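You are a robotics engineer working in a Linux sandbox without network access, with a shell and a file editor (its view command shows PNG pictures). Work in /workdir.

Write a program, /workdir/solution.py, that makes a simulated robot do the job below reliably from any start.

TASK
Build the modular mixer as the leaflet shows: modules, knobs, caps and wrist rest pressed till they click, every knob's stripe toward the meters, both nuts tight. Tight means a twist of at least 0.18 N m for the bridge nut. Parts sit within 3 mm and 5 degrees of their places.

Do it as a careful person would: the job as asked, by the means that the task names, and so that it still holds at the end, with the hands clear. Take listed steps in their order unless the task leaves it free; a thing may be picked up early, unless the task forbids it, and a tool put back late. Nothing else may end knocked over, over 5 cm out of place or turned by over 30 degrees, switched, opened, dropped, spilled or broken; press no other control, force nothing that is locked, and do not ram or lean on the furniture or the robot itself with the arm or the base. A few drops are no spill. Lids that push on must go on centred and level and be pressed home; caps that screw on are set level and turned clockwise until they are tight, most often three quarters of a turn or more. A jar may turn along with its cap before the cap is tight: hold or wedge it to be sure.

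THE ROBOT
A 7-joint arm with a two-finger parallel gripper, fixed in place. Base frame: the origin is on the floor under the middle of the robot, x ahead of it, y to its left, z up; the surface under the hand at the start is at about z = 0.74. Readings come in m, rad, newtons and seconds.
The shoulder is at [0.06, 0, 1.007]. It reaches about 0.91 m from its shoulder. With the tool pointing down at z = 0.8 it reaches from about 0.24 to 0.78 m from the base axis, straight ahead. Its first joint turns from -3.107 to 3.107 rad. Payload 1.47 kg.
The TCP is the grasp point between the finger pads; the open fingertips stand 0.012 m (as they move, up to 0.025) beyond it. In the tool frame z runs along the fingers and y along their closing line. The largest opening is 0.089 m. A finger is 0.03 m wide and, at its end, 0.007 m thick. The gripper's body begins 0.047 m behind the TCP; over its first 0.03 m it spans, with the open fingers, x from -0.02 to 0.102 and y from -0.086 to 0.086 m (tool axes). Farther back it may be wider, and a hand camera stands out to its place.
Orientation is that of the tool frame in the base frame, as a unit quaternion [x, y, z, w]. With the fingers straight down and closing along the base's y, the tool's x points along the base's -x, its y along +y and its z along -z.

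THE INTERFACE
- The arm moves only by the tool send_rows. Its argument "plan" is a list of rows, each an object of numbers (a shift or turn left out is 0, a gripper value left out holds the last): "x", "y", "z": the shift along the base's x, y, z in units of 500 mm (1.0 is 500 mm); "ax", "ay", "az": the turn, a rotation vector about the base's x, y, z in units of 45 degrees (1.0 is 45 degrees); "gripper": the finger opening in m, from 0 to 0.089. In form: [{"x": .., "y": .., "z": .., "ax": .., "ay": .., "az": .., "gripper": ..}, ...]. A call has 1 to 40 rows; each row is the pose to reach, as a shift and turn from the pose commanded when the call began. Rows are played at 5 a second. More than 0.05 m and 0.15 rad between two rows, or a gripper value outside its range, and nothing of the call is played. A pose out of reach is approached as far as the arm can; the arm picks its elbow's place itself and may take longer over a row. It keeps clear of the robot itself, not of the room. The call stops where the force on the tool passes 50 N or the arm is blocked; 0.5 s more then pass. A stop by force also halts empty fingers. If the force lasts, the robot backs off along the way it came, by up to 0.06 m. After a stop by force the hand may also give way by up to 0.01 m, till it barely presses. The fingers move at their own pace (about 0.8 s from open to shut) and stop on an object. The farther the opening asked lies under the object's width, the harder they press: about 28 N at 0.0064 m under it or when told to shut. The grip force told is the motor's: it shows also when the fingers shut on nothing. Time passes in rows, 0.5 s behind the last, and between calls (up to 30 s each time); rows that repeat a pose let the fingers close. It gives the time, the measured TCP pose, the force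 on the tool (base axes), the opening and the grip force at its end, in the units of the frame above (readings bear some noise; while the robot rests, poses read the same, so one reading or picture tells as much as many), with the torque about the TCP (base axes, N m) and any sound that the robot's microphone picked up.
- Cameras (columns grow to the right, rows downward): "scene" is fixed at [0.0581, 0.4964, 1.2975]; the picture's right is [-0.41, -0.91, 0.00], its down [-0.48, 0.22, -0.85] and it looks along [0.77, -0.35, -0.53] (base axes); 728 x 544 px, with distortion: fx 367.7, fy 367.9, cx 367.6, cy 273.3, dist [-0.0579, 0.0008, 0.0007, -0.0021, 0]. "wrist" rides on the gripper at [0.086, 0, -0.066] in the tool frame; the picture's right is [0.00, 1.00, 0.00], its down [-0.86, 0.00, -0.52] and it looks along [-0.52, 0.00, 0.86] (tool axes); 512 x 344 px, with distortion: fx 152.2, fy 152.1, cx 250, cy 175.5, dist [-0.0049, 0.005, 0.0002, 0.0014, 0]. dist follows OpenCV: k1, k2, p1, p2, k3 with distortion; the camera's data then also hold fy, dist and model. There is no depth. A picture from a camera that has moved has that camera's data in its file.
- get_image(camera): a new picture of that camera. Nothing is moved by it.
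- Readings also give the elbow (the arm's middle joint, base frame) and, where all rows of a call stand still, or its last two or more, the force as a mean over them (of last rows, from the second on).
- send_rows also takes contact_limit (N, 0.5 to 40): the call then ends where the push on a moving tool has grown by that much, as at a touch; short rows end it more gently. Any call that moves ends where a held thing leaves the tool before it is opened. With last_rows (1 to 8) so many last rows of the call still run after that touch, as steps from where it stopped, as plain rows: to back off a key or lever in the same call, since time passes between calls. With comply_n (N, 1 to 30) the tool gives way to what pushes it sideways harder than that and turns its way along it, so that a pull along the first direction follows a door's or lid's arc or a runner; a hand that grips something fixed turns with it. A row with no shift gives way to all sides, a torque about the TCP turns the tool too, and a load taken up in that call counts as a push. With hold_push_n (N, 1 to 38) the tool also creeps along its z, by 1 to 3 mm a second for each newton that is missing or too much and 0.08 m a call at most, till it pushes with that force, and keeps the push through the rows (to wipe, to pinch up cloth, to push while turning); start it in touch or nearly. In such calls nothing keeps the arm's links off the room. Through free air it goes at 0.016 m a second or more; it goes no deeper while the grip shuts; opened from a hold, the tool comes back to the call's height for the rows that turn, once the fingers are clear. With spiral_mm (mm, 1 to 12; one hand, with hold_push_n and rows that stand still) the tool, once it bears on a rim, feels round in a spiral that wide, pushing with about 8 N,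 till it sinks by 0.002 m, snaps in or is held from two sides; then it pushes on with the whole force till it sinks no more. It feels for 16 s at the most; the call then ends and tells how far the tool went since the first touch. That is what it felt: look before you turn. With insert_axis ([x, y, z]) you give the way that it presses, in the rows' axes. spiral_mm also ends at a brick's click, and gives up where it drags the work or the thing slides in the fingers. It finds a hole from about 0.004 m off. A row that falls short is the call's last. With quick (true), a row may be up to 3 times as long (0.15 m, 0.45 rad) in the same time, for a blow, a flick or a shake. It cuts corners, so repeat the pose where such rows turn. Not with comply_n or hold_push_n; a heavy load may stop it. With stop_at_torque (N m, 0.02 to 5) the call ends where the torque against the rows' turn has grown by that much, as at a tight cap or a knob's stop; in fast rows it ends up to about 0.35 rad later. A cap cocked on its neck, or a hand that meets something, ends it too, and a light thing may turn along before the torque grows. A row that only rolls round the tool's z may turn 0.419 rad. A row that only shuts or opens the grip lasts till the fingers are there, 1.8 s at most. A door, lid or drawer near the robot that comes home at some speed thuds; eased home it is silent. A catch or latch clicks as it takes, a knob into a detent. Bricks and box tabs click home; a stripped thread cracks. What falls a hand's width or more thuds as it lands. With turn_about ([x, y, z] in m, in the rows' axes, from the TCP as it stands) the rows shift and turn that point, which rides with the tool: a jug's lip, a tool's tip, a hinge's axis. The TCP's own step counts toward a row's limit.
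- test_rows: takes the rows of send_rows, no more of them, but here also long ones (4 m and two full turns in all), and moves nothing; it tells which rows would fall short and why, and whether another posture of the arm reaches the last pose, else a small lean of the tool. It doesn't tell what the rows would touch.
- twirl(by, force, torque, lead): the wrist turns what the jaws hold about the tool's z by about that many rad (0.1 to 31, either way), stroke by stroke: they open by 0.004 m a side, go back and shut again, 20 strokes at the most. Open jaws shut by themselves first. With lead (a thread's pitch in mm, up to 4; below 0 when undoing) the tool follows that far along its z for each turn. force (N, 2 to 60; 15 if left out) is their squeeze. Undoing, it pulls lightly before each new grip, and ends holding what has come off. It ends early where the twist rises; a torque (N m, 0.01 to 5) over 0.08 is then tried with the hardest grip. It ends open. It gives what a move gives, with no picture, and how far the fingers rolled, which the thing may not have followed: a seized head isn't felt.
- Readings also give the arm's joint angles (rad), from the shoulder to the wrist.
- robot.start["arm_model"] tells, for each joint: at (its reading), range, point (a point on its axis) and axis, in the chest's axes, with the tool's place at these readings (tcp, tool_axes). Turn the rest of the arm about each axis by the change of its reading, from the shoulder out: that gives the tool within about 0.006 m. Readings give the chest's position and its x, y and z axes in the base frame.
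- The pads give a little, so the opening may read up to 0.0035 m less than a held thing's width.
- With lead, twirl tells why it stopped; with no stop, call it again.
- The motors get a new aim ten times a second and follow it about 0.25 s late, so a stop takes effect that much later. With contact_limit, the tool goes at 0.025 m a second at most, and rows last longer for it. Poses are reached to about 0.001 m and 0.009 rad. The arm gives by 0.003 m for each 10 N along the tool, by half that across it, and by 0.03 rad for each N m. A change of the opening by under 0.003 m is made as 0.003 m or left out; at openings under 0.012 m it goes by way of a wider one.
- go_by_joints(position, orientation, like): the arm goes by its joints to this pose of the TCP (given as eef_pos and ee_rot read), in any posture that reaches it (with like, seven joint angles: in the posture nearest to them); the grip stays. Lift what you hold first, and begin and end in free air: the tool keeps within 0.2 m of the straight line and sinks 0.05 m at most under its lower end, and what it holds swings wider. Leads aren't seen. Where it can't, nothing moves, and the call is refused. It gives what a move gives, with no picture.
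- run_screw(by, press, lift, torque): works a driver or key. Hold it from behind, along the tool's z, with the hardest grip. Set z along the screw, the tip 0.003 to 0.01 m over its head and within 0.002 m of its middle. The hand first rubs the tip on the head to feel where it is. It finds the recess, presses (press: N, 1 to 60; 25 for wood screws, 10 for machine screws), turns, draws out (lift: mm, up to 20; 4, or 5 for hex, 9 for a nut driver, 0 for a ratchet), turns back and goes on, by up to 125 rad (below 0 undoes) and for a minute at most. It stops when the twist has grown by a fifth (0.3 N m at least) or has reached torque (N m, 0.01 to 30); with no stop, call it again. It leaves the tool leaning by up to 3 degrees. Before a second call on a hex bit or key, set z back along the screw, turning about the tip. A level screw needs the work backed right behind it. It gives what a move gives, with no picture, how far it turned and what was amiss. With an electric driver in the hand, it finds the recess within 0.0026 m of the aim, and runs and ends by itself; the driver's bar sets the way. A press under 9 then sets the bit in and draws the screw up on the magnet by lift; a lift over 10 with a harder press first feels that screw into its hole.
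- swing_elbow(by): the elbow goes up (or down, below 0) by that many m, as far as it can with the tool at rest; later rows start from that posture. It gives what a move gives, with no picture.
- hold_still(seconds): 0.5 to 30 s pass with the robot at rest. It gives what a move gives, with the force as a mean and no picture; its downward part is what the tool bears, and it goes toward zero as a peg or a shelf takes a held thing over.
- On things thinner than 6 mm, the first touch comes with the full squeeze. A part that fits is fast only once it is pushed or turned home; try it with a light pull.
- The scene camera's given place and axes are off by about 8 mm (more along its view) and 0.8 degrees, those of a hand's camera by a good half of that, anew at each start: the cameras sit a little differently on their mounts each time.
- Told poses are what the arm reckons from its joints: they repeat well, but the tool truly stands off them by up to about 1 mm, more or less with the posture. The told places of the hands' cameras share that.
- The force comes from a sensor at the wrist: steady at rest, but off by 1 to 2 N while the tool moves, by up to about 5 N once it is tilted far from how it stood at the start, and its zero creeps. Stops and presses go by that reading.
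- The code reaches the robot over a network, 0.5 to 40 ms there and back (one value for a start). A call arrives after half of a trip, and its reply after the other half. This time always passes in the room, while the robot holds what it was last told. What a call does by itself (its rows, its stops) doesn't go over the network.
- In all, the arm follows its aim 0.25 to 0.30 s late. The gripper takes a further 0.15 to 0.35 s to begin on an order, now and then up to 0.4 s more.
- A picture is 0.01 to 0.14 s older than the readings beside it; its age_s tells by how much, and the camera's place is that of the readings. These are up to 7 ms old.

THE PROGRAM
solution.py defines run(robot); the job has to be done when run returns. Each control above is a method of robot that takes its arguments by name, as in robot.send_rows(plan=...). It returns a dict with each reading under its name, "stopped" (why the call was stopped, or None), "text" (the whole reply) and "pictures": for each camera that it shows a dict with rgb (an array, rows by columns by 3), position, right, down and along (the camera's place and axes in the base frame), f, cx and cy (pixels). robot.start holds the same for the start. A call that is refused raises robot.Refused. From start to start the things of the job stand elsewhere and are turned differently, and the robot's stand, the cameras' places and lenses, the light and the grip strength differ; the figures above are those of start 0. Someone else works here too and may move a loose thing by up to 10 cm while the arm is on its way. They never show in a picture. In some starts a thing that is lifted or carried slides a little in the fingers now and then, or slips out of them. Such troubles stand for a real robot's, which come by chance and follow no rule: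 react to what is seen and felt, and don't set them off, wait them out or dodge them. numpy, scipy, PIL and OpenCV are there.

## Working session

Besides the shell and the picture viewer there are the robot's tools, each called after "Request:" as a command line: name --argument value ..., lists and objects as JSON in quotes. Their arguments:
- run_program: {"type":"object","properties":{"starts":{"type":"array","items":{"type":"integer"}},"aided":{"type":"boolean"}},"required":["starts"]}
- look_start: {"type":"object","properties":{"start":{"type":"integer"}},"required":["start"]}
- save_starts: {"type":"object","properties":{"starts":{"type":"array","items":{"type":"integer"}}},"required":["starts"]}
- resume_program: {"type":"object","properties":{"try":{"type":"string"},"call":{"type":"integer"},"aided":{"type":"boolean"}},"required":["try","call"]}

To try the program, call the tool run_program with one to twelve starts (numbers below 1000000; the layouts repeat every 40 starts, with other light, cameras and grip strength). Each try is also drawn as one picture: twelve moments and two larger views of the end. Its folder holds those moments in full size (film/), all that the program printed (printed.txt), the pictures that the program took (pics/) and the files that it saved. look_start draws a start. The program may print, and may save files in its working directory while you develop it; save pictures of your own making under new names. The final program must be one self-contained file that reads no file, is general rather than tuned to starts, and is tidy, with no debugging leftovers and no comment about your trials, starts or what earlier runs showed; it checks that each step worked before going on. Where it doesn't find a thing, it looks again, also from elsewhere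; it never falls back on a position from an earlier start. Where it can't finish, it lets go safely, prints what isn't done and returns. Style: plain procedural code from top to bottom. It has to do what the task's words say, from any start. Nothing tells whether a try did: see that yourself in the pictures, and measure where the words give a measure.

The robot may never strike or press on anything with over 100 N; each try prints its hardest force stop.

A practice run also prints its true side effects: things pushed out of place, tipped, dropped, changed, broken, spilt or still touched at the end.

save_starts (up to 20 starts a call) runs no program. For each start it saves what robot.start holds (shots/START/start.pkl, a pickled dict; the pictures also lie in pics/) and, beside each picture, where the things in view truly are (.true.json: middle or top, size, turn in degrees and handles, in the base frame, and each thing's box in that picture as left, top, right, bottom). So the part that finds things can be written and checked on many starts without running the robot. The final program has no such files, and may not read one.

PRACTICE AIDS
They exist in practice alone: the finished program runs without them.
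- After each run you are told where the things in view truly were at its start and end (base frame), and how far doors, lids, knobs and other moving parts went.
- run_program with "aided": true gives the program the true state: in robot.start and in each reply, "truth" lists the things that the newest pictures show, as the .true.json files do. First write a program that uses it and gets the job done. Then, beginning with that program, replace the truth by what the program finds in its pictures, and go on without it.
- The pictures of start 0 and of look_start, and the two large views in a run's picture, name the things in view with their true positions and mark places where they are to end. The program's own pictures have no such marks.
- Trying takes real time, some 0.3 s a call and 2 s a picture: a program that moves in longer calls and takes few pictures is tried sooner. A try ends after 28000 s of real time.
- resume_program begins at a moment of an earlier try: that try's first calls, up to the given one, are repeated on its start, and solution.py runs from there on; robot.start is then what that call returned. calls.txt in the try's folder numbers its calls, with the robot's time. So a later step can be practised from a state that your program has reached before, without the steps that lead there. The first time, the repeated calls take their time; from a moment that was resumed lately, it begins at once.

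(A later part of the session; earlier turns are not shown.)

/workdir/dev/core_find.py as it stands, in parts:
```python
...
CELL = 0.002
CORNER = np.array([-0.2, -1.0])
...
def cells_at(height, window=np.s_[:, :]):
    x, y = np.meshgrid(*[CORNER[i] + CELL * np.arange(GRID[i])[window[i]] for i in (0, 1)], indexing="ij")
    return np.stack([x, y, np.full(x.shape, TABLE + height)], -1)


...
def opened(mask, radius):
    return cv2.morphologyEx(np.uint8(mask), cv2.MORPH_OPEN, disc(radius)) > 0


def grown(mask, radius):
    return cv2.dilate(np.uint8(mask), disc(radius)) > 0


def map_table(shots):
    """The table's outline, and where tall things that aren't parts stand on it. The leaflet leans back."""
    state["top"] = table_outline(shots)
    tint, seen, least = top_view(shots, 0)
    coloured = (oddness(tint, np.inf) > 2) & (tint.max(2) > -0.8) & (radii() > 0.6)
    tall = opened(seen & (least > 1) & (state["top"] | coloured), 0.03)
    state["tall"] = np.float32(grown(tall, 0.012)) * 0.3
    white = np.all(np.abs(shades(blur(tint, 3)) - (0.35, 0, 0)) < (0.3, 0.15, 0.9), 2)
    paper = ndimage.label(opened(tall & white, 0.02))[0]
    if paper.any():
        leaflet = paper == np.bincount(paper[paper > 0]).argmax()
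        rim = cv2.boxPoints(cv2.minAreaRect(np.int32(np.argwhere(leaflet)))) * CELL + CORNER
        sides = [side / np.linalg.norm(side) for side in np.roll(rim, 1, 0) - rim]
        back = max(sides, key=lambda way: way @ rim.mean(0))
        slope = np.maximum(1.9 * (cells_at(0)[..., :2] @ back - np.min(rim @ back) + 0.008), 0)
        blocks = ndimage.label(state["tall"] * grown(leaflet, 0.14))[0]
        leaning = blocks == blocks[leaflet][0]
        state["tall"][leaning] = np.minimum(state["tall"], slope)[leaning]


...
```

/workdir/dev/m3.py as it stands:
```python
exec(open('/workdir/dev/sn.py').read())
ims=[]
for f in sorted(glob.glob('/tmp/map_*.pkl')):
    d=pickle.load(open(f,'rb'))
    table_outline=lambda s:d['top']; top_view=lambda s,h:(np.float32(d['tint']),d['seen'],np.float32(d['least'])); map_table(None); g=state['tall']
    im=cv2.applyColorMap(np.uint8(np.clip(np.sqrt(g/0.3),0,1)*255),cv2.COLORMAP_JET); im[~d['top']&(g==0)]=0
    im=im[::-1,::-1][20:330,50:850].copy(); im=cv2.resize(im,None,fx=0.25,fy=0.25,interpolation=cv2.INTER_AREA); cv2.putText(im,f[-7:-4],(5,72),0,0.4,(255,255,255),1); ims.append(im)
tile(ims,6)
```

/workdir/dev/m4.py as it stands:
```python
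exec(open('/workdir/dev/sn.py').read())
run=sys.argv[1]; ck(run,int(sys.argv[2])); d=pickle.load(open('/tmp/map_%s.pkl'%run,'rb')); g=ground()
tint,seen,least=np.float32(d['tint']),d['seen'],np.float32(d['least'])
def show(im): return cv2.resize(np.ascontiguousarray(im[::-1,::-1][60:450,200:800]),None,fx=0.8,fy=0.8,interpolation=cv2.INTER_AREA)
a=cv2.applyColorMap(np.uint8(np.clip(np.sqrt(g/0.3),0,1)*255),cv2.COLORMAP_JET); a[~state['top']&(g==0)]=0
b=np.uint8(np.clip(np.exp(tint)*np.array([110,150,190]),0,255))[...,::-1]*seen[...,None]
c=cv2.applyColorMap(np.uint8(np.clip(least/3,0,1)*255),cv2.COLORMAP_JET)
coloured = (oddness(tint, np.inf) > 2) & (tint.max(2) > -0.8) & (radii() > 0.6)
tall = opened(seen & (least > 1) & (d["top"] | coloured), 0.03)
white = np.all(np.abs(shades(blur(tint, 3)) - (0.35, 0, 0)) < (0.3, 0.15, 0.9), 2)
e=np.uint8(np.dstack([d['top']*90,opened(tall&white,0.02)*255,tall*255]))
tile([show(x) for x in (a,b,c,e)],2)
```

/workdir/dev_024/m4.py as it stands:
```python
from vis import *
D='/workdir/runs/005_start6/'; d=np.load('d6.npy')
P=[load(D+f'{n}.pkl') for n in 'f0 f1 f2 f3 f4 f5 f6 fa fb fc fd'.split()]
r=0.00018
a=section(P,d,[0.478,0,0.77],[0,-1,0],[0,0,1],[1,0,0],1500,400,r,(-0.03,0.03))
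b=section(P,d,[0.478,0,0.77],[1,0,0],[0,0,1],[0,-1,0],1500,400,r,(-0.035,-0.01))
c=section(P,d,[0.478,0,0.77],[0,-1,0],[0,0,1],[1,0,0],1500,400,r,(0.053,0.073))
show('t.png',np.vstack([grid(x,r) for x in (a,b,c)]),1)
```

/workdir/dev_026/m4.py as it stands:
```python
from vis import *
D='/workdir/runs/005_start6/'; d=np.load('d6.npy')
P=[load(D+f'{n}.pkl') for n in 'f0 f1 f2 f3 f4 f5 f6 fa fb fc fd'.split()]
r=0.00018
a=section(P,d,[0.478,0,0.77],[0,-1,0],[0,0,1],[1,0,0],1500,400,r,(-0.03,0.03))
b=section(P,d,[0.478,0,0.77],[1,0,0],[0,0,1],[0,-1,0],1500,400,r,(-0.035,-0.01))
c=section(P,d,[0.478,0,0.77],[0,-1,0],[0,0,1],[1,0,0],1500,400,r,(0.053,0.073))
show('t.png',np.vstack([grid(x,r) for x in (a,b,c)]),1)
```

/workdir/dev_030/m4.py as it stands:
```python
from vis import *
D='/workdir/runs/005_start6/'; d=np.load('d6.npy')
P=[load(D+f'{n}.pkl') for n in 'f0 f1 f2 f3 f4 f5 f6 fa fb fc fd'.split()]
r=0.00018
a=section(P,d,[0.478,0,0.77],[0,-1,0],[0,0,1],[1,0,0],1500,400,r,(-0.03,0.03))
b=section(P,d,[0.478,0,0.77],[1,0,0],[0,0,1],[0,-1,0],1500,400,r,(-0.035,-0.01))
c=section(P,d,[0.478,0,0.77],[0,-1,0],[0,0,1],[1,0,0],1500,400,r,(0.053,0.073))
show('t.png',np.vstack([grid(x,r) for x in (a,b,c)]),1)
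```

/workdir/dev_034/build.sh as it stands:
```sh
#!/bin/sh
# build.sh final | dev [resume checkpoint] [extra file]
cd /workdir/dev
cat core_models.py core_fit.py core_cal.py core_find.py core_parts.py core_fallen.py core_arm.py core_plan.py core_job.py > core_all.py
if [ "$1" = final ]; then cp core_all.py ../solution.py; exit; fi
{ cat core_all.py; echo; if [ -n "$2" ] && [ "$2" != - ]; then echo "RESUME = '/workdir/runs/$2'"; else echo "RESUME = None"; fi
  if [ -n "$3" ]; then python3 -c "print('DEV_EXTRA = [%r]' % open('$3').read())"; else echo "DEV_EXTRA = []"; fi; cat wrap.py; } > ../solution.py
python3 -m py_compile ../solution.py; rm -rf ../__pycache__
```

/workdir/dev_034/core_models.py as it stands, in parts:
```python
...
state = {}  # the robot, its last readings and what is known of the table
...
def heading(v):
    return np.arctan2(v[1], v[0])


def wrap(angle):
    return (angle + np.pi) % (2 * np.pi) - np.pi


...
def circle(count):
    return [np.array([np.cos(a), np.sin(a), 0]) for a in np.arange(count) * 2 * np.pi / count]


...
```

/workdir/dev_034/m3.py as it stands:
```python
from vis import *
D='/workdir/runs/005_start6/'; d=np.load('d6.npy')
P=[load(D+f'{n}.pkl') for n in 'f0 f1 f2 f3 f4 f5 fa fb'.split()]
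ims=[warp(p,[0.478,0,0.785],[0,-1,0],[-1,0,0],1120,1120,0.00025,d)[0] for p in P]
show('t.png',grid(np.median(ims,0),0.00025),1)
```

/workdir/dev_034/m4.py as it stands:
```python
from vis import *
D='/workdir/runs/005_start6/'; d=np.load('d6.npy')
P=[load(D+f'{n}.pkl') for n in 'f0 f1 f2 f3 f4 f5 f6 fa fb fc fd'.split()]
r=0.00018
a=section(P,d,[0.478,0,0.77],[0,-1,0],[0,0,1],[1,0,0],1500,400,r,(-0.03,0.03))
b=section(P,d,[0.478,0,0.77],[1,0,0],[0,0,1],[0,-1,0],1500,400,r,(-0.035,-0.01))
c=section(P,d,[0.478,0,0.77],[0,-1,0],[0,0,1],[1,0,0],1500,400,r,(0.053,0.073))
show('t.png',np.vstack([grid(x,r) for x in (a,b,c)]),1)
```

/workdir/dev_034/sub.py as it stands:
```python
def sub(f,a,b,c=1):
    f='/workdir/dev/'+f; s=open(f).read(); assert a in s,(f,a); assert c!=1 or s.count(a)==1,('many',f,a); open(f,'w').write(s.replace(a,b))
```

```bash
cd /workdir; cat dev/core_plan.py
```

```text
# ---------------------------------------------------------------- room to move

GAP = 0.006
HAND_SKINS = {}


def hand_skin(opening):
    """Points on the fingers, the gripper's body, its camera and the wrist, in the tool frame."""
    key = int(round(opening / MM))
    if key not in HAND_SKINS:
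        body = [(-0.025, 0.106, -0.05, 0.05, -0.1, -0.044), (-0.044, 0.044, -0.06, 0.06, -0.16, -0.06),
                (-0.055, 0.055, -0.055, 0.055, -0.31, -0.16)]
        HAND_SKINS[key] = np.vstack([skin(hand_boxes(key * MM)[1:], 0.005), skin(body, 0.011)])
    return HAND_SKINS[key]


def lift_for(tool, points, relief):
    """How far the hand, as these points, and the wrist's joint would have to rise to be above the relief."""
    joint = tool[:3, 3] - 0.247 * tool[:3, 2] - 0.076 * wrist(tool[:3, 3], tool[:3, 2])[1]
    return rise(np.vstack([apply(tool, points), joint + 0.055 * (np.array(circle(8) + [0 * UP]) - UP)]), relief).max()


def fits(tool, opening, relief):
    return reachable(tool, 0.009) and lift_for(tool, hand_skin(opening), relief) < -0.0015


def ground(spare=0.0, without=None):
    """The relief of the parts, widened by so much, and of the tall things; a frame that isn't found may be anywhere."""
    least = 0.095 if things[0]["pose"] is None else 0.0
    return np.maximum(cv2.dilate(heights(without), disc(spare)), np.maximum(state["tall"], least))


def travel(target, opening=None):
    """Up, across and down onto the target. A held part is kept low, just clear of what it passes."""
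    part, start = held(), state["aim"]
    points = hand_skin(state["width"] if opening is None else opening)
    if part:
        points = np.vstack([points, apply(part["grip"], MODELS[part["kind"]]["skin"])])
    relief, spare, step = (ground(0.01), 0.012, 0.02) if part else (ground(0.016), 0.025, 0.04)
    ways = []
    for radius in (1.0, 0.62, 0.5, 0.4):
        stops = [polar(t) for t in (start, start, target, target)]
        stops[1][1], stops[2][1] = min(stops[1][1], radius), min(stops[2][1], radius)
        way = [start] + [p for a, b in zip(stops, stops[1:]) if np.any(a != b) for p in sweep(a, b)[1:]]
        level = np.array([p[2, 3] for p in way])
        needed = level + spare + np.array([lift_for(p, points, relief) for p in way])
        needed = ndimage.maximum_filter1d(needed if part else np.maximum(needed, level), 5, mode="nearest")
        needed[[0, -1]] = np.maximum(needed, level)[[0, -1]]
        apart = np.abs(np.subtract.outer(np.arange(len(way)), np.arange(len(way))))
        way = [shifted(p, UP * up) for p, up in zip(way, np.max(needed - 0.018 * apart, 1) - level)]
        ways.append((max(p[2, 3] for p in way) + 0.001 * len(way) + 0.1 * sum(not reachable(p) for p in way), way))
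    way = min(ways, key=lambda w: w[0])[1]
    rows = straight(start, way[0], step) + way + way[-1:] + straight(way[-1], target, step)
    stopped = play(rows + [target], opening)
    if stopped:
        move(shifted(state["tool"], UP * 0.05), step=0.02)
    return stopped


def withdraw():
    """Take the open hand high over the table; returns its azimuth."""
    azimuth = heading(state["aim"][:3, 3])
    travel(outward(azimuth, 0.45, 1.0, 0.3), WIDE)
    return azimuth


def over(tool, opening, least):
    """The pose straight above this one from which the hand, opened so far, is clear of everything."""
    return shifted(tool, UP * max(least, lift_for(tool, hand_skin(opening), ground(0.004)) + 0.012))


# ---------------------------------------------------------------- how to take a part and where to put it

STEEPEST = np.cos(np.radians(57))

# How far off level, in degrees, each kind may be let go and still settle on the side meant.
LET_GO_TILTS = {"module": (0, 36), "bridge": (0, 36), "rest": (0, 42),
                "knob": (0, 15, 28), "cap": (0, 15, 28), "nut": (0, 15, 25)}


def underside(place):
    """The part's own axis that points down."""
    down = -place[2, :3]
    return np.sign(down) * (np.abs(down) == np.abs(down).max())


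def grips(thing, relief, pitches, shifts=(0,), rolls=(0,), gap=GAP):
    """Ways to pinch a part where it lies, the best first. The hand may be pitched about its closing line, shifted till
    only the fingers' lower corners hold, or rolled off the part's faces.
    "reach" is the hand's pose at the part, "grip" the part's in the hand."""
    place, found, down, roomy = thing["pose"], [], underside(thing["pose"]), ground(0.006, thing)
    level = [pinch for pinch in MODELS[thing["kind"]]["pinches"] if abs(pinch[1] @ down) < 0.1]
    for pinch, way, pitch, shift, roll in product(level, (1, -1), np.radians(pitches), shifts, np.radians(rolls)):
        if shift > 9 + 12 * abs(pitch):
            continue
        centre, axis, width, depths, drawback = pinch
        y, z = way * axis, down * np.cos(pitch) + np.cross(axis, down) * np.sin(pitch)
        square, opening = pose(centre, np.column_stack([np.cross(y, z), y, z])), width + 2 * gap + 0.04 * abs(roll)
        for depth in depths:
            back = pose((-np.copysign(shift * MM, square[:3, 0] @ down), 0, depth - fingertip(width)))
            reach = square @ pose(turn=(roll, 0, 0)) @ back
            tool = place @ reach
            if -tool[2, 2] > STEEPEST and fits(tool, opening, relief):
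                balks = sum(np.linalg.norm((tool - t)[:3, 2:] * (0.03, 1)) < 0.006 and abs(tool[:, 1] @ t[:, 1]) > 0.97
                            for t in state["balked"])
                cramped = lift_for(tool, hand_skin(opening), roomy) > 0
                cost = (drawback + 0.5 * pitch ** 2 + 70 * (depths[0] - depth) + 0.02 * spin_of(tool) ** 2
                        + 0.04 * shift + 2 * abs(roll) + 0.3 * cramped + 0.7 * balks)
                found.append({"cost": cost, "reach": reach, "grip": inverse(square @ back), "width": width,
                              "widest": width + 0.005 + 0.04 * abs(roll), "opening": opening, "drawback": drawback})
    return sorted(found, key=lambda g: g["cost"])


def free_seats(thing):
    """The free seats on the frame that this part belongs on, in each turn that it may have there."""
    taken = [t["seat"][:3, 3] for t in things if "seat" in t]
    turns = {"cap": 2, "rest": 2, "nut": 12}.get(thing["kind"], 1)
    own = [seat for kind, colour, seat in SEATS if kind == thing["kind"] and thing["colour"] in (None, colour)]
    return [seat @ pose(turn=UP * 2 * np.pi * i / turns) for seat in own for i in range(turns)
            if not any(np.allclose(seat[:3, 3], t) for t in taken)]


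def plan_mounting(thing, relief):
    """A grip with which a part that stands upright on the table goes straight onto a seat, or None."""
    if not upright(thing) or propped(thing):
        return None
    place, plans, at_seat = thing["pose"], [], ground(without=thing)
    for grip in [g for g in grips(thing, relief, (0,)) if g["drawback"] < 0.5][:40]:
        for seat in free_seats(thing):
            tool = things[0]["pose"] @ seat @ inverse(grip["grip"])
            swing = abs(spin_of(tool) - spin_of(place @ inverse(grip["grip"])))
            cost = grip["cost"] + 0.03 * spin_of(tool) ** 2 + 0.02 * swing
            if thing["kind"] == "knob":
                cost += 0.15 * (1 - grip["grip"][0, 1]) + 0.3 * abs(grip["grip"][1, 1])
            plans.append((cost, tool, dict(grip, seat=seat)))
    plans.sort(key=lambda p: p[0])
    return next((plan for _, tool, plan in plans if fits(tool, plan["width"] + 0.008, at_seat)), None)


def laid(kind, place, down):
    """The part turned the shortest way till this side of it is down, and lowered onto the table."""
    now = place[:3, :3] @ down / np.linalg.norm(down)
    axis = np.cross(now, -UP)
    place = nudged(place, 0.0, axis / max(np.linalg.norm(axis), 1e-9) * np.arccos(np.clip(-now[2], -1, 1)))
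    return shifted(place, -UP * lowest(place, MODELS[kind]["corners"]))


def turn_overs(thing, relief):
    """Ways to turn a part a quarter turn toward upright: a grip, the side to let go on, the side that it ends on."""
    kind, place, down = thing["kind"], thing["pose"], underside(thing["pose"])
    sides = SIDES[:1] if down[2] < 0.5 else [s for s in SIDES[2:] if MODELS[kind]["half"] @ np.abs(s) < 0.05]
    ways = []
    for grip in grips(thing, relief, (0, 20, -20, 30, -30, 38, -38, 45, -45, 52, -52)):
        for side in np.array(sides, float):
            for tilt in np.radians(LET_GO_TILTS[kind]):
                lean = side * np.cos(tilt) + down * np.sin(tilt)
                tool = laid(kind, place, lean) @ inverse(grip["grip"])
                if -tool[2, 2] > STEEPEST and lowest(tool, hand_skin(grip["width"] + 0.008)) > 0.0015:
                    ways.append(dict(grip, cost=grip["cost"] + tilt ** 2 + 1 + tool[2, 2], lean=lean, side=side))
    return sorted(ways, key=lambda w: w["cost"])


def landings(thing, way, avoid=None):
    """Poses on a free part of the table at which the hand can let go of the part, the nearest first."""
    kind, shape = thing["kind"], MODELS[thing["kind"]]
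    relief = ground(0.004, thing)
    free = state["top"] & (relief == 0)
    if avoid is not None:
        free[around(avoid, 0.07)] = False
    free = ndimage.distance_transform_edt(free) * CELL
    lying = laid(kind, thing["pose"], way["lean"])
    centre = apply(lying, shape["middle"])
    places = cells_at(0)[::12, ::12][free[::12, ::12] > 0.04]
    out = np.hypot(*places[:, :2].T)
    costs = np.linalg.norm(places - centre, axis=1) + 2 * np.maximum(np.abs(out - 0.5) - 0.12, 0)
    yaws, given = np.radians(np.arange(-180, 180, 20)), []
    for index in np.argsort(costs[:, None] + 0.03 * np.abs(yaws), None)[:8000]:
        spot, yaw = places[index // len(yaws)], yaws[index % len(yaws)]
        if all(np.linalg.norm(spot - p) > 0.05 or abs(wrap(yaw - q)) > 0.8 for p, q in given):
            place = flat(*spot[:2], yaw, 0) @ shifted(lying, -centre * (1, 1, 0))
            tool = place @ inverse(way["grip"])
            if (free[cell_of(apply(place, shape["skin"][::3]))].min() > 0.024 and abs(spin_of(tool)) < 2.5
                    and fits(tool, way["width"] + 2 * GAP, relief)):
                given.append((spot, yaw))
                yield place


def moves(thing, relief):
    """Ways to take a part and lay it down again on the same side; awkward grips are tried only if there is no other."""
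    kind, place = thing["kind"], thing["pose"]
    side = max(RESTS_ON[kind] + SIDES, key=lambda d: np.dot(d, -place[2, :3]) + 0.01 * (d in RESTS_ON[kind]))
    side = np.array(side, float)
    found = grips(thing, relief, range(-48, 49, 12))
    if not found and kind in SMALL:
        relief = np.minimum(relief, ground(without=thing))
        found = grips(thing, relief, range(-54, 55, 9), shifts=(0, 5, 9, 13, 16), gap=0.003)
    if not found:
        found = grips(thing, relief, range(-48, 49, 12), rolls=(10, -10, 18, -18, 26, -26))
    return [dict(grip, lean=side, side=side) for grip in found]


def plan_next(thing):
    """What to do with a part: mount it, else turn it over, else move it to where one of these can be done."""
    kind, place, relief = thing["kind"], thing["pose"], ground()
    plan = plan_mounting(thing, relief)
    if plan:
        return plan
    for find_ways in [moves] if upright(thing) or propped(thing) and kind != "module" else [turn_overs, moves]:
        for way in find_ways(thing, relief)[:16:2]:
            for landing in list(islice(landings(thing, way), 8)):
                thing["pose"] = laid(kind, landing, way["side"])
                good = plan_mounting(thing, ground()) if upright(thing) else turn_overs(thing, ground())
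                thing["pose"], plan = place, plan or dict(way, landing=landing)
                if good:
                    return dict(way, landing=landing)
        if plan:
            return plan
    return None


def plan_clearing(thing):
    """A loose neighbour that keeps the hand from this part and a plan to move it away, or None twice."""
    for other in sorted(loose(), key=lambda t: np.linalg.norm(middle(t) - middle(thing)))[1:6]:
        if moves(thing, ground(without=other)):
            for way in moves(other, ground())[:8]:
                for landing in landings(other, way, middle(thing)):
                    return other, dict(way, landing=landing)
    return None, None
```

```bash
cd /workdir; export OMP_NUM_THREADS=1; python3 dev/m4.py 035_start290 384; cat dev/st.py | head -70
```

```text
exec(open('/workdir/dev/sn.py').read())
import os
# st.py N seed : parts at random places near tall things, kinematic stub
import copy
bad=[]
def play(poses, opening=None, **k):
    if opening is not None: state['width']=opening
    for p in poses:
        if wrist(p[:3,3],p[:3,2])[0]>0.655 or abs(spin_of(p))>3.3:
            bad.append(p); return 'out of reach'
        state['aim']=state['tool']=p
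def look(): return None
def confirm(*a): return True
def still_held(t): return 'grip' in t
rng=np.random.default_rng(int(sys.argv[2])); runs=sorted(os.path.basename(r) for r in glob.glob('/workdir/runs/03[024]_start*'))
NEW=len(sys.argv)>3
tally={}
for it in range(int(sys.argv[1])):
    run=runs[rng.integers(len(runs))] if it%2 else '034_start%d'%rng.choice([271,274,276]); ck(run,0)
    if NEW:
        d=pickle.load(open('/tmp/map_%s.pkl'%run,'rb'))
        table_outline=lambda s:d['top']; top_view=lambda s,h:(np.float32(d['tint']),d['seen'],np.float32(d['least'])); map_table(None)
    kind=rng.choice(['nut','knob','cap','bridge','rest','module']); t=next(t for t in things if t['kind']==kind)
    for u in things[1:]: u['pose']=None; u['tries']=99
    if kind=='module': t['colour']='mic'
    d2=ndimage.distance_transform_edt(state['tall']==0)*CELL; occ=(heights()>0)|~state['top']
    while True:
        x,y=rng.uniform(0,0.9),rng.uniform(-0.7,0.8)
        P=resting(kind,SIDES[0] if rng.random()<0.6 else RESTS_ON[kind][rng.integers(len(RESTS_ON[kind]))],x,y,rng.uniform(-3.14,3.14)); c=cell_of(apply(P,MODELS[kind]['skin']))
        if 0.3<np.hypot(x,y)<0.86 and 0.015<d2[c].min()<0.1 and not occ[c].any(): break
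    t['pose']=P; state['aim']=state['tool']=outward(heading(P[:3,3])+0.3,0.5,0.9,0.1); state['width']=0.03; state['balked']=[]
    res='noplan'
    for k in range(4):
        bad.clear(); view(middle(t),0.07 if kind in SMALL else 0.1); v=len(bad); bad.clear()
        plan=plan_next(t)
        if not plan: break
        if not pick(t,plan): res='nopick'; continue
        state['width']=plan['width']; res='ok%d'%k+('v' if v else '')+('p' if bad else ''); bad.clear()
        travel(shifted((things[0]['pose']@plan['seat'] if 'seat' in plan else plan['landing'])@inverse(t['grip']),UP*0.03))
        if bad: res+=' carry'
        break
    tally[res]=tally.get(res,0)+1
    if res!='ok0': print(it,run[-3:],kind,desc(P),'r %.3f gap %.3f'%(np.hypot(x,y),d2[c].min()),res,flush=True)
print(tally)
```

View /workdir/v/t.png

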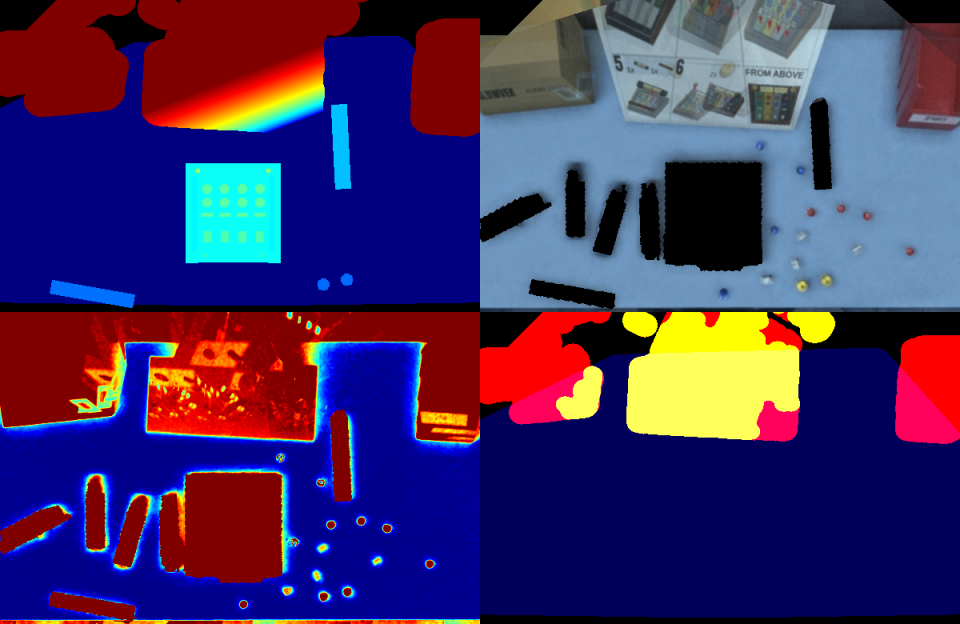

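```bash
cd /workdir/dev; export OMP_NUM_THREADS=1; grep -n "def circle" -A4 core_models.py; grep -n "def heading" -A3 core_*.py | head; python3 - <<'E'
exec(open('/workdir/dev/sub.py').read())
sub('core_find.py','''        rim = cv2.boxPoints(cv2.minAreaRect(np.int32(np.argwhere(leaflet)))) * CELL + CORNER
        sides = [side / np.linalg.norm(side) for side in np.roll(rim, 1, 0) - rim]
        back = max(sides, key=lambda way: way @ rim.mean(0))
        slope = np.maximum(1.9 * (cells_at(0)[..., :2] @ back - np.min(rim @ back) + 0.008), 0)
        blocks = ndimage.label(state["tall"] * grown(leaflet, 0.14))[0]
        leaning = blocks == blocks[leaflet][0]
        state["tall"][leaning] = np.minimum(state["tall"], slope)[leaning]
''','''        sheet = cells_at(0)[leaflet] * (1, 1, 0)
        ways = np.array([way for way in circle(720) if abs(wrap(heading(way) - heading(sheet.mean(0)))) < 1])
        depths = sheet[::5] @ ways.T
        back = ways[np.argmax(np.sum(depths < depths.min(0) + 0.012, 0))]
        depth = cells_at(0) @ back - np.min(sheet @ back)
        blocks = ndimage.label(state["tall"] * grown(leaflet, 0.14))[0]
        leaning = (blocks == blocks[leaflet][0]) & (depth > -0.02)
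        state["tall"][leaning] = np.clip(1.9 * (depth[leaning] + 0.008), 0, 0.3)
''')
sub('core_find.py','''where tall things that aren't parts stand on it. The leaflet leans back."""''','''where tall things that aren't parts stand on it.
    The leaflet leans back from the longest straight edge that it turns to the robot."""''')
sub('core_find.py','paper = ndimage.label(opened(tall & white, 0.02))[0]','paper = ndimage.label(opened(tall & white & state["top"], 0.02))[0]')
E
sh build.sh dev; cd ..; python3 dev/m3.py
```

```text
110:def circle(count):
111-    return [np.array([np.cos(a), np.sin(a), 0]) for a in np.arange(count) * 2 * np.pi / count]
112-
113-
114-def ring(x, y, z, radius, count, face=0):
core_all.py:67:def heading(v):
core_all.py-68-    return np.arctan2(v[1], v[0])
core_all.py-69-
core_all.py-70-
--
core_models.py:67:def heading(v):
core_models.py-68-    return np.arctan2(v[1], v[0])
core_models.py-69-
core_models.py-70-
```

View /workdir/v/t.png

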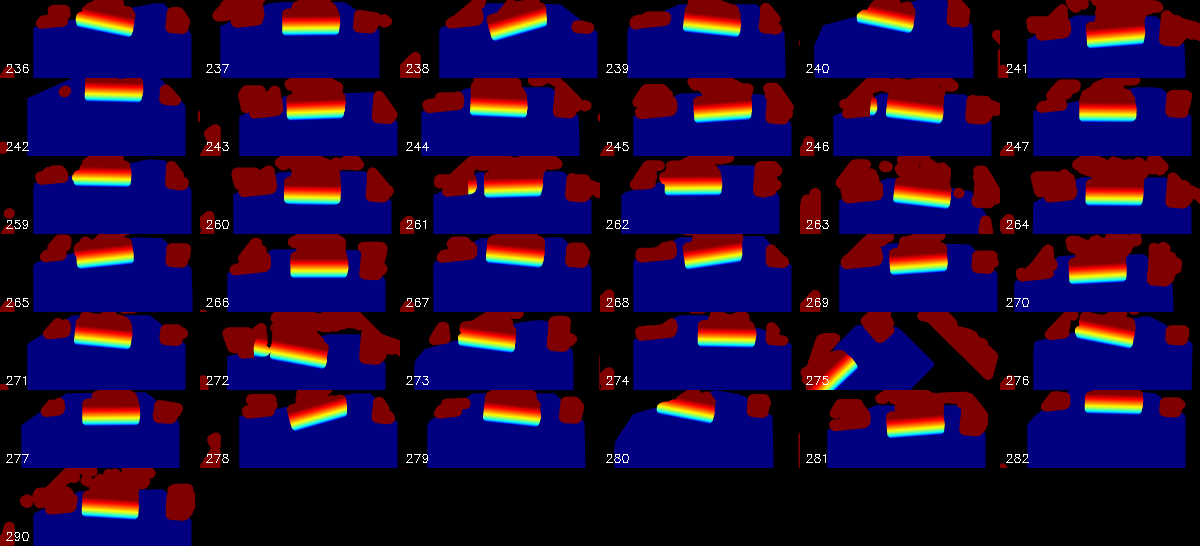

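```bash
cd /workdir/dev; export OMP_NUM_THREADS=1; python3 - <<'E'
exec(open('/workdir/dev/sub.py').read())
sub('core_find.py','''        blocks = ndimage.label(state["tall"] * grown(leaflet, 0.14))[0]
        leaning = (blocks == blocks[leaflet][0]) & (depth > -0.02)
        state["tall"][leaning] = np.clip(1.9 * (depth[leaning] + 0.008), 0, 0.3)
''','''        front = (depth > -0.02) & (depth < 0.15)
        blocks = ndimage.label(tall & front & grown(leaflet, 0.14))[0]
        leaning = grown(blocks == np.bincount(blocks[leaflet & front]).argmax(), 0.012) & (depth > -0.02)
        state["tall"][leaning] = np.clip(1.9 * (depth[leaning] + 0.008), 0, 0.3)
''')
E
sh build.sh dev; cd ..; python3 dev/m3.py
```

```text
(no output)
```

View /workdir/v/t.png

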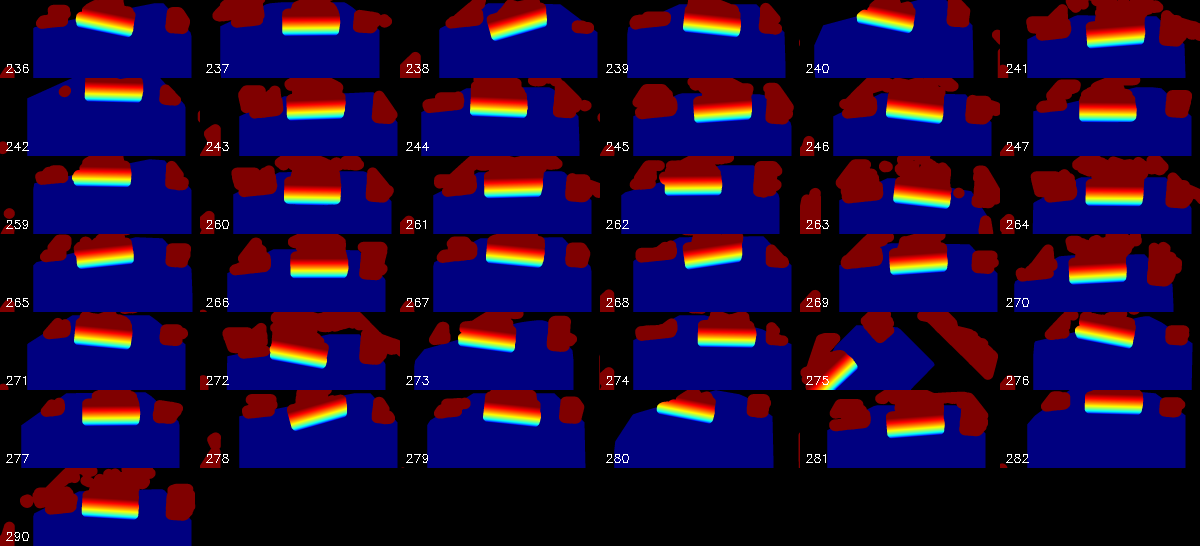

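```bash
cd /workdir; export OMP_NUM_THREADS=1; timeout 560 python3 dev/st.py 120 1 new 2>&1 | tail -20; cat runs/035_start271/printed.txt | tail -40
```

```text
7 259 cap (770.4 -51.0 740.0 | 166.5 0.0 0.0) r 0.772 gap 0.032 noplan
47 241 knob (789.9 238.2 740.0 | -86.0 0.0 0.0) r 0.825 gap 0.020 noplan
68 274 cap (748.9 -70.5 756.0 | -92.5 0.0 -180.0) r 0.752 gap 0.016 noplan
86 276 rest (718.0 464.0 740.0 | -65.2 0.0 0.0) r 0.855 gap 0.073 noplan
92 276 cap (832.5 -212.4 740.0 | -31.2 0.0 0.0) r 0.859 gap 0.030 noplan
{'ok0': 115, 'noplan': 5}
The mixer is built.
calls 761 lost mod123 mod158 cap460 nut562 miss
```

```bash
cd /workdir; cat dev/core_job.py
```

```text
# ---------------------------------------------------------------- looking

def view(point, distance, spin=None, aside=0.045):
    """A picture of a point from about this far in front of the fingers, the hand as upright as its reach allows."""
    spin = np.clip(spin_of(state["aim"]), -1.5, 1.5) if spin is None else spin
    part, relief, choices = held(), ground(0.01), []
    points = hand_skin(state["width"] if part else WIDE)
    if part:
        points = np.vstack([points, apply(part["grip"], MODELS[part["kind"]]["skin"])])
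    for tilt in (0, 0.2, 0.4, 0.6, 0.8):
        for turn in (0, 0.6, -0.6, 1.3, -1.3):
            for side in (aside, aside - 0.045, aside + 0.045):
                tool = outward(heading(point), np.hypot(*point[:2]), point[2], tilt, np.clip(spin + turn, -2.4, 2.4))
                tool = tool @ pose((-side, 0, -distance))
                up = max(0, lift_for(tool, points, relief) + 0.02)
                tool = shifted(tool, UP * up)
                cost = tilt + 0.3 * abs(turn) + 4 * abs(side - aside) + 12 * up + 9 * (not reachable(tool, 0.012))
                choices.append((cost, tool))
    travel(min(choices, key=lambda c: c[0])[1], None if part else WIDE)
    return look()


def all_round(point, distance, aside):
    """Pictures of a point from three sides."""
    first = np.copysign(2.1, spin_of(state["aim"]))
    return [view(point, distance, spin, aside) for spin in (first, 0.0, -first)]


def survey():
    """Pictures of the whole table from high up, in a fan that goes each way till the table ends."""
    first, shots = state["azimuth"], []
    for way in (1, -1):
        for i in range(way < 0, 7):
            azimuth = first + 0.42 * way * i
            ray = np.outer(np.arange(0.35, 0.75, 0.01), (np.cos(azimuth), np.sin(azimuth)))
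            if abs(azimuth) > 2.3 or i > 1 and np.sum(table_outline(shots)[cell_of(ray)]) < 3:
                break
            for radius, tilt in ((0.38, 0.35), (0.56, 0.6))[::1 - 2 * (i % 2)]:
                target = outward(azimuth, radius, 0.96, tilt)
                travel(target, None if held() else WIDE)
                shots.append(look())
            if "table" not in state:
                state["table"] = table_colour(shots, np.abs(radii() - 0.6) < 0.2)
    return shots


def first_look():
    """Survey the table, find the frame and with it the camera's true place on the hand, then find the parts."""
    frame, shots = things[0], survey()
    state["table"] = table_colour(shots, table_outline(shots) & (radii() < 0.75))
    map_table(shots)
    guesses, close, fits_found = outlines(shots, 45, 233, 244, 9), [], []
    among_parts = (radii() < 0.72) | (np.linalg.norm(cells_at(0)[..., :2] - guesses[0][:2], axis=2) < 0.22)
    state["tall"][among_parts & (state["tall"] > 0.07)] = 0.07
    for x, y, yaw in guesses:
        if not close or np.hypot(x - centre[0], y - centre[1]) > 0.08:
            centre = np.array([x, y, TABLE + 0.045])
            close = [view(centre, 0.115, spin) for spin in (-2.2, -0.75, 0.75, 2.2)]
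        for quarter in range(4):
            frame["pose"], state["mount"] = flat(x, y, yaw + quarter * np.pi / 2), np.eye(4)
            fits_found.append((calibrate(frame, close), frame["pose"], state["mount"]))
        match, frame["pose"], state["mount"] = max(fits_found, key=lambda f: f[0])
        if match > 0.68 and len(fits_found) > 4:
            break
    if match < 0.5:
        raise RuntimeError("the frame isn't found")
    shots += close
    refine(frame, shots, ON_TABLE, camera_too=True)
    state["tall"] *= 0
    find_long(shots)
    map_table(shots)
    hunt(shots)


def find_frame(shots):
    frame, trials = things[0], []
    for x, y, yaw in outlines(shots, 45, 233, 244, 6):
        for quarter in range(4):
            put(frame, flat(x, y, yaw + quarter * np.pi / 2))
            trials.append((fit_lying(frame, nearest(shots, middle(frame), 3) or shots, 0.016, 0.04), frame["pose"]))
    match, place = max(trials, key=lambda t: t[0], default=(0, None))
    put(frame, place if match > 0.5 else None)


def hunt(shots, fallen=()):
    """Find what is missing in these pictures, and in closer ones of whatever they leave unexplained."""
    looked = []
    for _ in range(4):
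        if things[0]["pose"] is None:
            find_frame(shots)
        if things[0]["pose"] is not None:
            find(shots, fallen)
        places = strange_places(shots) if missing() else []
        places = [p for p in places if all(np.linalg.norm(p - q) > 0.05 for q in looked)]
        if not places:
            return
        looked.append(places[0])
        shots = shots + [view(places[0], 0.12, spin) for spin in (-1.0, 1.0)]


def lose(thing):
    """Forget where a part is. If that was only a guess since it was last seen, the place is noted as misleading."""
    if "last seen" in thing:
        state["misled"].append((thing["kind"], middle(thing)))
    thing.setdefault("last seen", middle(thing))
    put(thing, None)


def recover():
    """Find the missing parts again: round the place where one was last seen, then round the frame, then everywhere."""
    for point in [t["last seen"] for t in missing() if "last seen" in t][:1] + [middle(t) for t in known()[:1]]:
        if missing():
            shots = all_round(np.r_[point[:2], TABLE + 0.03], 0.13, 0.005)
            hunt(shots, fallen_trials(shots))
    if missing():
        shots = survey()
        for shot in shots:
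            notice(shot)
        hunt(shots)
        for thing in missing():
            thing["tries"] += 4
    for thing in loose():
        if "last seen" in thing and thing["pose"] is not None:
            thing["tries"] += 1
            inspect(thing)


def notice(shot):
    """Forget the places of loose parts that this picture shows to be gone."""
    for thing in loose():
        if thing["pose"][2, 3] < TABLE + 0.04 and gone(thing, shot):
            kind, place, thing["pose"] = thing["kind"], thing["pose"], None
            there = kind not in ("bridge", "rest") and merit(fitted(kind, place, [shot], 0.002, 0.02)) > 0.55
            thing["pose"] = place
            if not there:
                lose(thing)


def confirm(thing, shots, allowed):
    """Fit a loose part anew in close pictures; if it isn't within so much of where it was, it counts as lost."""
    before = middle(thing)
    kind, place = thing["kind"], thing["pose"]
    put(thing, None)
    trial = fitted(kind, place, shots, 0.006, 0.1 if kind in SMALL else 0.04)
    turn = turn_between(place, trial["pose"])[2] * (kind == "knob" and upright(trial))
    put(thing, trial["pose"] @ pose(turn=UP * (believed(turn) - turn)))
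    if trial["merit"] < 0.45 or np.linalg.norm(middle(thing) - before) > allowed:
        lose(thing)
    for shot in shots:
        notice(shot)
    return thing["pose"] is not None


def inspect(thing):
    """Take a close look at a loose part: where it is, which side is down and, for a module, which one it is.
    One that doesn't plainly stand on the table is looked at aslant from three sides."""
    kind, place, centre = thing["kind"], thing["pose"], middle(thing)
    distance, floor = 0.07 if kind in SMALL else 0.1, TABLE + lowest(place, MODELS[kind]["corners"])
    any_face = kind in SMALL or kind != "module" and not propped(thing)
    for aslant in [True] if propped(thing) or kind == "rest" else [False, True]:
        shots = all_round(centre, distance - 0.015, -0.03) if aslant else [view(centre, distance)]
        if not any_face:
            break
        put(thing, None)
        trial = best_face(kind, place, floor, shots, RESTS_ON[kind])
        put(thing, trial["pose"])
        if upright(trial) and trial["merit"] > 0.7:
            break
    if kind == "module":
        put(thing, None)
        either_end = [fitted(kind, place @ pose(turn=UP * end), shots, 0.006, 0.04) for end in (0, np.pi)]
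        put(thing, max(either_end, key=merit)["pose"])
    if not confirm(thing, shots, 0.012 if propped(thing) else 0.008):
        return False
    thing.pop("last seen", None)
    if kind == "module":
        names = [name for name in BAYS if all(t["colour"] != name for t in things if "seat" in t)]
        thing["colour"] = module_name(thing, shots, names) if upright(thing) else None
    return True


def see_grip(thing, shot):
    """Measure how a part sits in the fingers: off to one side, or else slid down between them."""
    small, start, fits_found = thing["kind"] in SMALL, thing["grip"], []
    for spans, freedom in (({0: 0.003}, (0.003, 0.002, 0.0007)), ({2: 0.009}, (0.0007, 0.002, 0.003))):
        thing["grip"] = start
        search(thing, [shot], {**spans, 1: 0.0025, 4: 0.1 if small else 0.06})
        match = refine(thing, [shot], (*freedom, 0.02, 0.05, 0.02))
        off = (thing["grip"] - start)[:3, :3] @ MODELS[thing["kind"]]["middle"] + (thing["grip"] - start)[:3, 3]
        doubt = 40 * max(abs(off[0]) - 0.002, 0) + 40 * max(-off[2] - 0.002, 0) + 0.06 * (2 in spans)
        fits_found.append((match - doubt, thing["grip"]))
    match, thing["grip"] = max(fits_found, key=lambda f: f[0])
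    if thing["kind"] == "knob":
        angle, plain = stripe(thing, [shot])
        if plain > 0.15:
            thing["grip"] = thing["grip"] @ pose(turn=UP * believed(angle))
    return match


# ---------------------------------------------------------------- handling

def still_held(thing):
    """Whether the part is still between the fingers; if it isn't, the hand opens and the part counts as lost."""
    if "grip" not in thing:
        return False
    thing["pose"] = state["tool"] @ thing["grip"]
    if state["reply"]["finger_force"] > 10 and thing["width"] - 0.005 < state["width"] < thing["widest"]:
        return True
    del thing["grip"]
    lose(thing)
    set_grip(max(thing["width"], state["width"]) + 0.008)
    move(shifted(state["aim"], UP * 0.05))
    return False


def pick(thing, plan):
    """Look once more from just above, then go down and pinch the part. Returns whether it is held."""
    opening, tool = plan["opening"], thing["pose"] @ plan["reach"]
    wide = min(opening + 0.035, WIDE)
    if lift_for(tool, hand_skin(wide), state["tall"]) > 0.035:
        wide = opening
    if travel(over(tool, wide, 0.035), wide):
        state["balked"].append(tool)
        return False
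    if not confirm(thing, [look()], 0.004) or missing():
        return False
    tool = thing["pose"] @ plan["reach"]
    if lift_for(tool, hand_skin(opening), ground(without=thing)) > 0.0005:
        state["balked"].append(tool)
        return False
    start = over(tool, opening, 0.015)
    move(shifted(tool, UP * max(state["aim"][2, 3] - tool[2, 3], 0.015)), opening)
    way_down = tool[:3, 3] - start[:3, 3]
    stopped = settle(start, 0.001) or move(shifted(state["aim"], way_down), step=0.005, contact_limit=6)
    if stopped and state["tool"][2, 3] - tool[2, 3] > 0.003:
        state["balked"].append(tool)
        move(start)
        return False
    set_grip(0.0)
    short = apply(inverse(state["tool"]), tool[:3, 3]) * (1, 0, 1)
    thing.update(grip=shifted(plan["grip"], short), width=plan["width"], widest=plan["widest"], origin=thing["pose"])
    return still_held(thing)


def let_go(thing):
    """Open the fingers a little and draw back along them."""
    thing["pose"] = state["tool"] @ thing.pop("grip")
    set_grip(state["width"] + 0.009)
    back = state["aim"] if abs(state["aim"][2, 1]) < 0.3 else state["aim"] @ pose((0, 0, -0.025))
    play(straight(state["aim"], back, 0.006) + straight(back, shifted(back, UP * 0.04), 0.015))


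def put_down(thing, landing, side):
    """Carry the held part to this pose on the table and let go of it there; it will come to rest on that side."""
    tool = landing @ inverse(thing["grip"])
    tool = shifted(tool, UP * max(-0.004, 0.001 - lowest(tool, hand_skin(state["width"] + 0.009))))
    travel(shifted(tool, UP * 0.02))
    if still_held(thing):
        move(tool, step=0.002, contact_limit=3)
    if still_held(thing):
        let_go(thing)
        put(thing, laid(thing["kind"], thing["pose"], side))


def put_aside(thing):
    """Put the held part down on the nearest free place, or else where it came from."""
    side = underside(thing["pose"])
    put_down(thing, next(landings(thing, dict(thing, lean=side)), thing["origin"]), side)


def above_seat(thing, seat):
    return (state["tool"] @ thing["grip"] - things[0]["pose"] @ seat)[2, 3]


def see_frame(shot):
    """Fit the frame anew in this picture. Returns whether it is where it was; if not, it is looked for."""
    frame = things[0]
    before = middle(frame)
    if fit_lying(frame, [shot], 0.005, 0.02) > 0.4:
        return np.linalg.norm(middle(frame) - before) < 0.003
    lose(frame)
    recover()
    if frame["pose"] is None:
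        raise RuntimeError("the frame isn't found")
    del frame["last seen"]
    return False


def line_up(thing, seat):
    """Bring the held part just above its seat, measuring both in one picture. Returns whether it is there."""
    frame, clear = things[0], FITTING[thing["kind"]][0]
    for _ in range(4):
        hover = shifted(frame["pose"] @ seat, UP * (clear + 0.008)) @ inverse(thing["grip"])
        if np.linalg.norm(hover[:3, 3] - state["aim"][:3, 3]) > 0.02:
            travel(hover)
        else:
            move(hover, step=0.01)
        if not still_held(thing):
            return False
        shot = look()
        if not see_frame(shot):
            continue
        match = see_grip(thing, shot)
        tool = frame["pose"] @ seat @ inverse(thing["grip"])
        if match < 0.3 or not reachable(tool) or lift_for(tool, hand_skin(state["width"] + 0.004), ground()) > 0.002:
            return False
        if np.linalg.norm(turn_between(tool, hover)) < 0.1 and np.linalg.norm((tool - hover)[:2, 3]) < 0.004:
            return not settle(shifted(tool, UP * clear), 0.0004) and still_held(thing)
    return False


def push(force, aside=0.0, **more):
    play([shifted(state["aim"], aside)] * 6, hold_push_n=force, insert_axis=[0, 0, -1], **more)


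def clicked():
    return "snap" in state["heard"]


def feed_in(thing, seat):
    """Lower the held part into its seat, feeling for the way in if it stands on a rim, and push it as the fingers can.
    One that is down without a click may be off its middle: it is eased to each side and pushed again.
    Returns whether it went in; a part that is wedged on the way has not, nor has a nut that meets no thread."""
    clear, inside, forces = FITTING[thing["kind"]][:3]
    move(shifted(state["aim"], -UP * (clear + 0.002)), step=0.002, contact_limit=3)
    before, spirals, goal = np.inf, 0, 0.002 if thing["kind"] in ("bridge", "nut") else inside
    while still_held(thing) and above_seat(thing, seat) > goal and not clicked():
        stuck, before = before - above_seat(thing, seat) < 0.0015, above_seat(thing, seat)
        if stuck and (spirals == 2 or before < inside):
            break
        push(8, **({"spiral_mm": 3 + spirals} if stuck else {}))
        spirals += stuck
    for force in forces:
        if not clicked() and still_held(thing) and above_seat(thing, seat) < inside:
            push(force)
    for way in circle(4) if forces else ():
        if not clicked() and still_held(thing) and above_seat(thing, seat) < 0.003:
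            push(3, flat(0, 0, heading(state["aim"][:3, 3]))[:3, :3] @ way * -0.002)
            push(forces[-1])
    if thing["kind"] == "nut":
        return "grip" in thing and 0.003 < above_seat(thing, seat) < inside
    return clicked() or "grip" in thing and above_seat(thing, seat) < (0.005 if forces else inside)


def tamp(thing, seat, along=0.0):
    """Press on a part in its seat with the shut fingertips, harder and harder till it clicks.
    Returns how far it then stands above its seat."""
    top = np.array([along, -0.003 * (thing["kind"] == "module"), 2 * MODELS[thing["kind"]]["half"][2]])
    tool = pose(apply(things[0]["pose"] @ seat, top) + UP * fingertip(0), state["aim"][:3, :3])
    height = max(state["aim"][2, 3] - tool[2, 3], FITTING[thing["kind"]][1] + 0.006)
    move(pose(np.r_[state["aim"][:2, 3], tool[2, 3] + height], tool[:3, :3]))
    move(shifted(tool, UP * height), 0.0)
    move(shifted(tool, -UP * 0.002), step=0.004, contact_limit=3)
    for force in FITTING[thing["kind"]][3]:
        if not clicked():
            push(force)
    left = state["tool"][2, 3] - tool[2, 3]
    thing["pose"] = shifted(things[0]["pose"] @ seat, UP * left)
    move(shifted(state["aim"], UP * 0.03))
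    return left


def press_home(thing, seat):
    """Let go of a part in its seat and press it home from above, unless it has clicked. Returns whether it is home."""
    if "grip" in thing:
        let_go(thing)
    for along in (0, 0.055, -0.055) if thing["kind"] in ("bridge", "rest") else (0,):
        if clicked() or tamp(thing, seat, along) < 0.002 and thing["kind"] == "bridge":
            return True
    return clicked()


def tighten(nut, seat):
    """Screw down the nut that the fingers hold on its stud. Returns whether it came down and tight."""
    nut["pose"], reason = state["tool"] @ nut.pop("grip"), None
    for _ in range(6):
        reason = take_reading(state["robot"].twirl(by=20, force=15, torque=0.28, lead=1.0))["stopped"]
        state["aim"] = state["tool"]
        if reason:
            break
    move(shifted(state["aim"], UP * 0.03))
    left = tamp(nut, seat)
    if left > 0.003 or left > -0.003 and not any(word in (reason or "") for word in ("torque", "too hard")):
        raise RuntimeError("a nut doesn't come down tight")
    return left > -0.003


def mount(thing, seat):
    """Put the held part on its seat, or else put it aside."""
    for _ in range(3):
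        state["heard"] = ""
        if not line_up(thing, seat):
            break
        if feed_in(thing, seat):
            if tighten(thing, seat) if thing["kind"] == "nut" else press_home(thing, seat):
                thing["seat"], thing["pose"] = seat, things[0]["pose"] @ seat
            return
        if "grip" not in thing:
            return
        rise_by = FITTING[thing["kind"]][0] + 0.01 - above_seat(thing, seat)
        if move(shifted(state["tool"], UP * rise_by), step=0.004, contact_limit=14) and still_held(thing):
            let_go(thing)
            lose(thing)
            return
    if still_held(thing):
        put_aside(thing)


def stripe_error(knob, shots):
    """How far a mounted knob is turned off its place."""
    place, knob["pose"] = knob["pose"], None
    trial = fitted("knob", place, shots, 0.001, 0)
    knob["pose"] = place
    return wrap(heading(trial["pose"][:, 0]) - heading(place[:, 0]))


def check_stripes():
    """Look at each module's knobs from close above. A knob that has clicked is fast: one that is off is only noted."""
    for x in BAYS.values():
        pair = [t for t in things if t["kind"] == "knob" and abs(t["seat"][0, 3] - x * MM) < MM]
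        point = np.mean([middle(t) for t in pair], 0) + UP * 0.009
        shots = [view(point, 0.035, spin, 0.07) for spin in (-1.5, 1.5)]
        if all(see_frame(shot) for shot in shots):
            for knob in pair:
                knob["askew"] = abs(stripe_error(knob, shots)) > np.radians(5)


# ---------------------------------------------------------------- the job

def advance(thing):
    """Take one part one step on: mount it, turn it over, or move it or its neighbour so that the hand gets at it."""
    thing["tries"] += 1
    if abs(state["reply"]["joint angles"][2]) > 0.7:
        unwind(withdraw())
    if not inspect(thing) or missing():
        return
    plan = plan_next(thing)
    if not plan:
        thing, plan = plan_clearing(thing)
    state["heard"] = ""
    if not plan or not pick(thing, plan):
        return
    under = [s for s in free_seats(thing) if np.abs(things[0]["pose"] @ s - thing["pose"])[:3, 3].max() < 0.004]
    if under and clicked():
        let_go(thing)
        thing["seat"], thing["pose"] = under[0], things[0]["pose"] @ under[0]
    elif "seat" in plan:
        mount(thing, plan["seat"])
    else:
        put_down(thing, plan["landing"], plan["side"])


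def effort(thing):
    """A guess at how hard it is to mount this part next; one that lies on the frame or on another part comes first."""
    direct, way = plan_mounting(thing, ground()), np.linalg.norm(middle(thing) - middle(things[0]))
    return 0.3 * thing["tries"] + (not direct) + 0.5 * (not upright(thing)) + way - 2.5 * propped(thing)


def build():
    first_look()
    for kind in ("module", "knob", "cap", "bridge", "rest", "nut"):
        for thing in things:
            thing["tries"] *= thing["kind"] != kind
        while left := [t for t in things if t["kind"] == kind and "seat" not in t]:
            if max(t["tries"] for t in left + things[:1]) >= PATIENCE:
                raise RuntimeError("a %s can't be found or mounted" % kind)
            if missing():
                recover()
            else:
                advance(min(left + [t for t in loose() if propped(t)], key=effort))
        if kind == "knob":
            check_stripes()


def finish():
    """Put down what is held, take the hand away and say how things stand."""
    if held() and still_held(held()):
        put_aside(held())
    withdraw()
    left = [" ".join(filter(None, (t["colour"], t["kind"]))) for t in things[1:] if "seat" not in t or t.get("askew")]
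    print("Not in place: " + ", ".join(left) if left else "The mixer is built.")


def run(robot):
    state.clear()
    state.update(robot=robot, bias=np.zeros(3), mount=np.eye(4), tall=np.zeros(GRID, np.float32),
                 heard="", misled=[], balked=[])
    things[:] = [{"kind": kind, "colour": None if kind in ("frame", "module") else colour, "pose": None, "tries": 0}
                 for kind, colour, _ in [("frame", None, None)] + SEATS]
    take_reading(robot.start)
    state["aim"], state["azimuth"] = state["tool"], heading(state["tool"][:3, 3])
    try:
        unwind(state["azimuth"])
        build()
    except Exception as reason:
        print("Stopped:", reason)
    finish()
```

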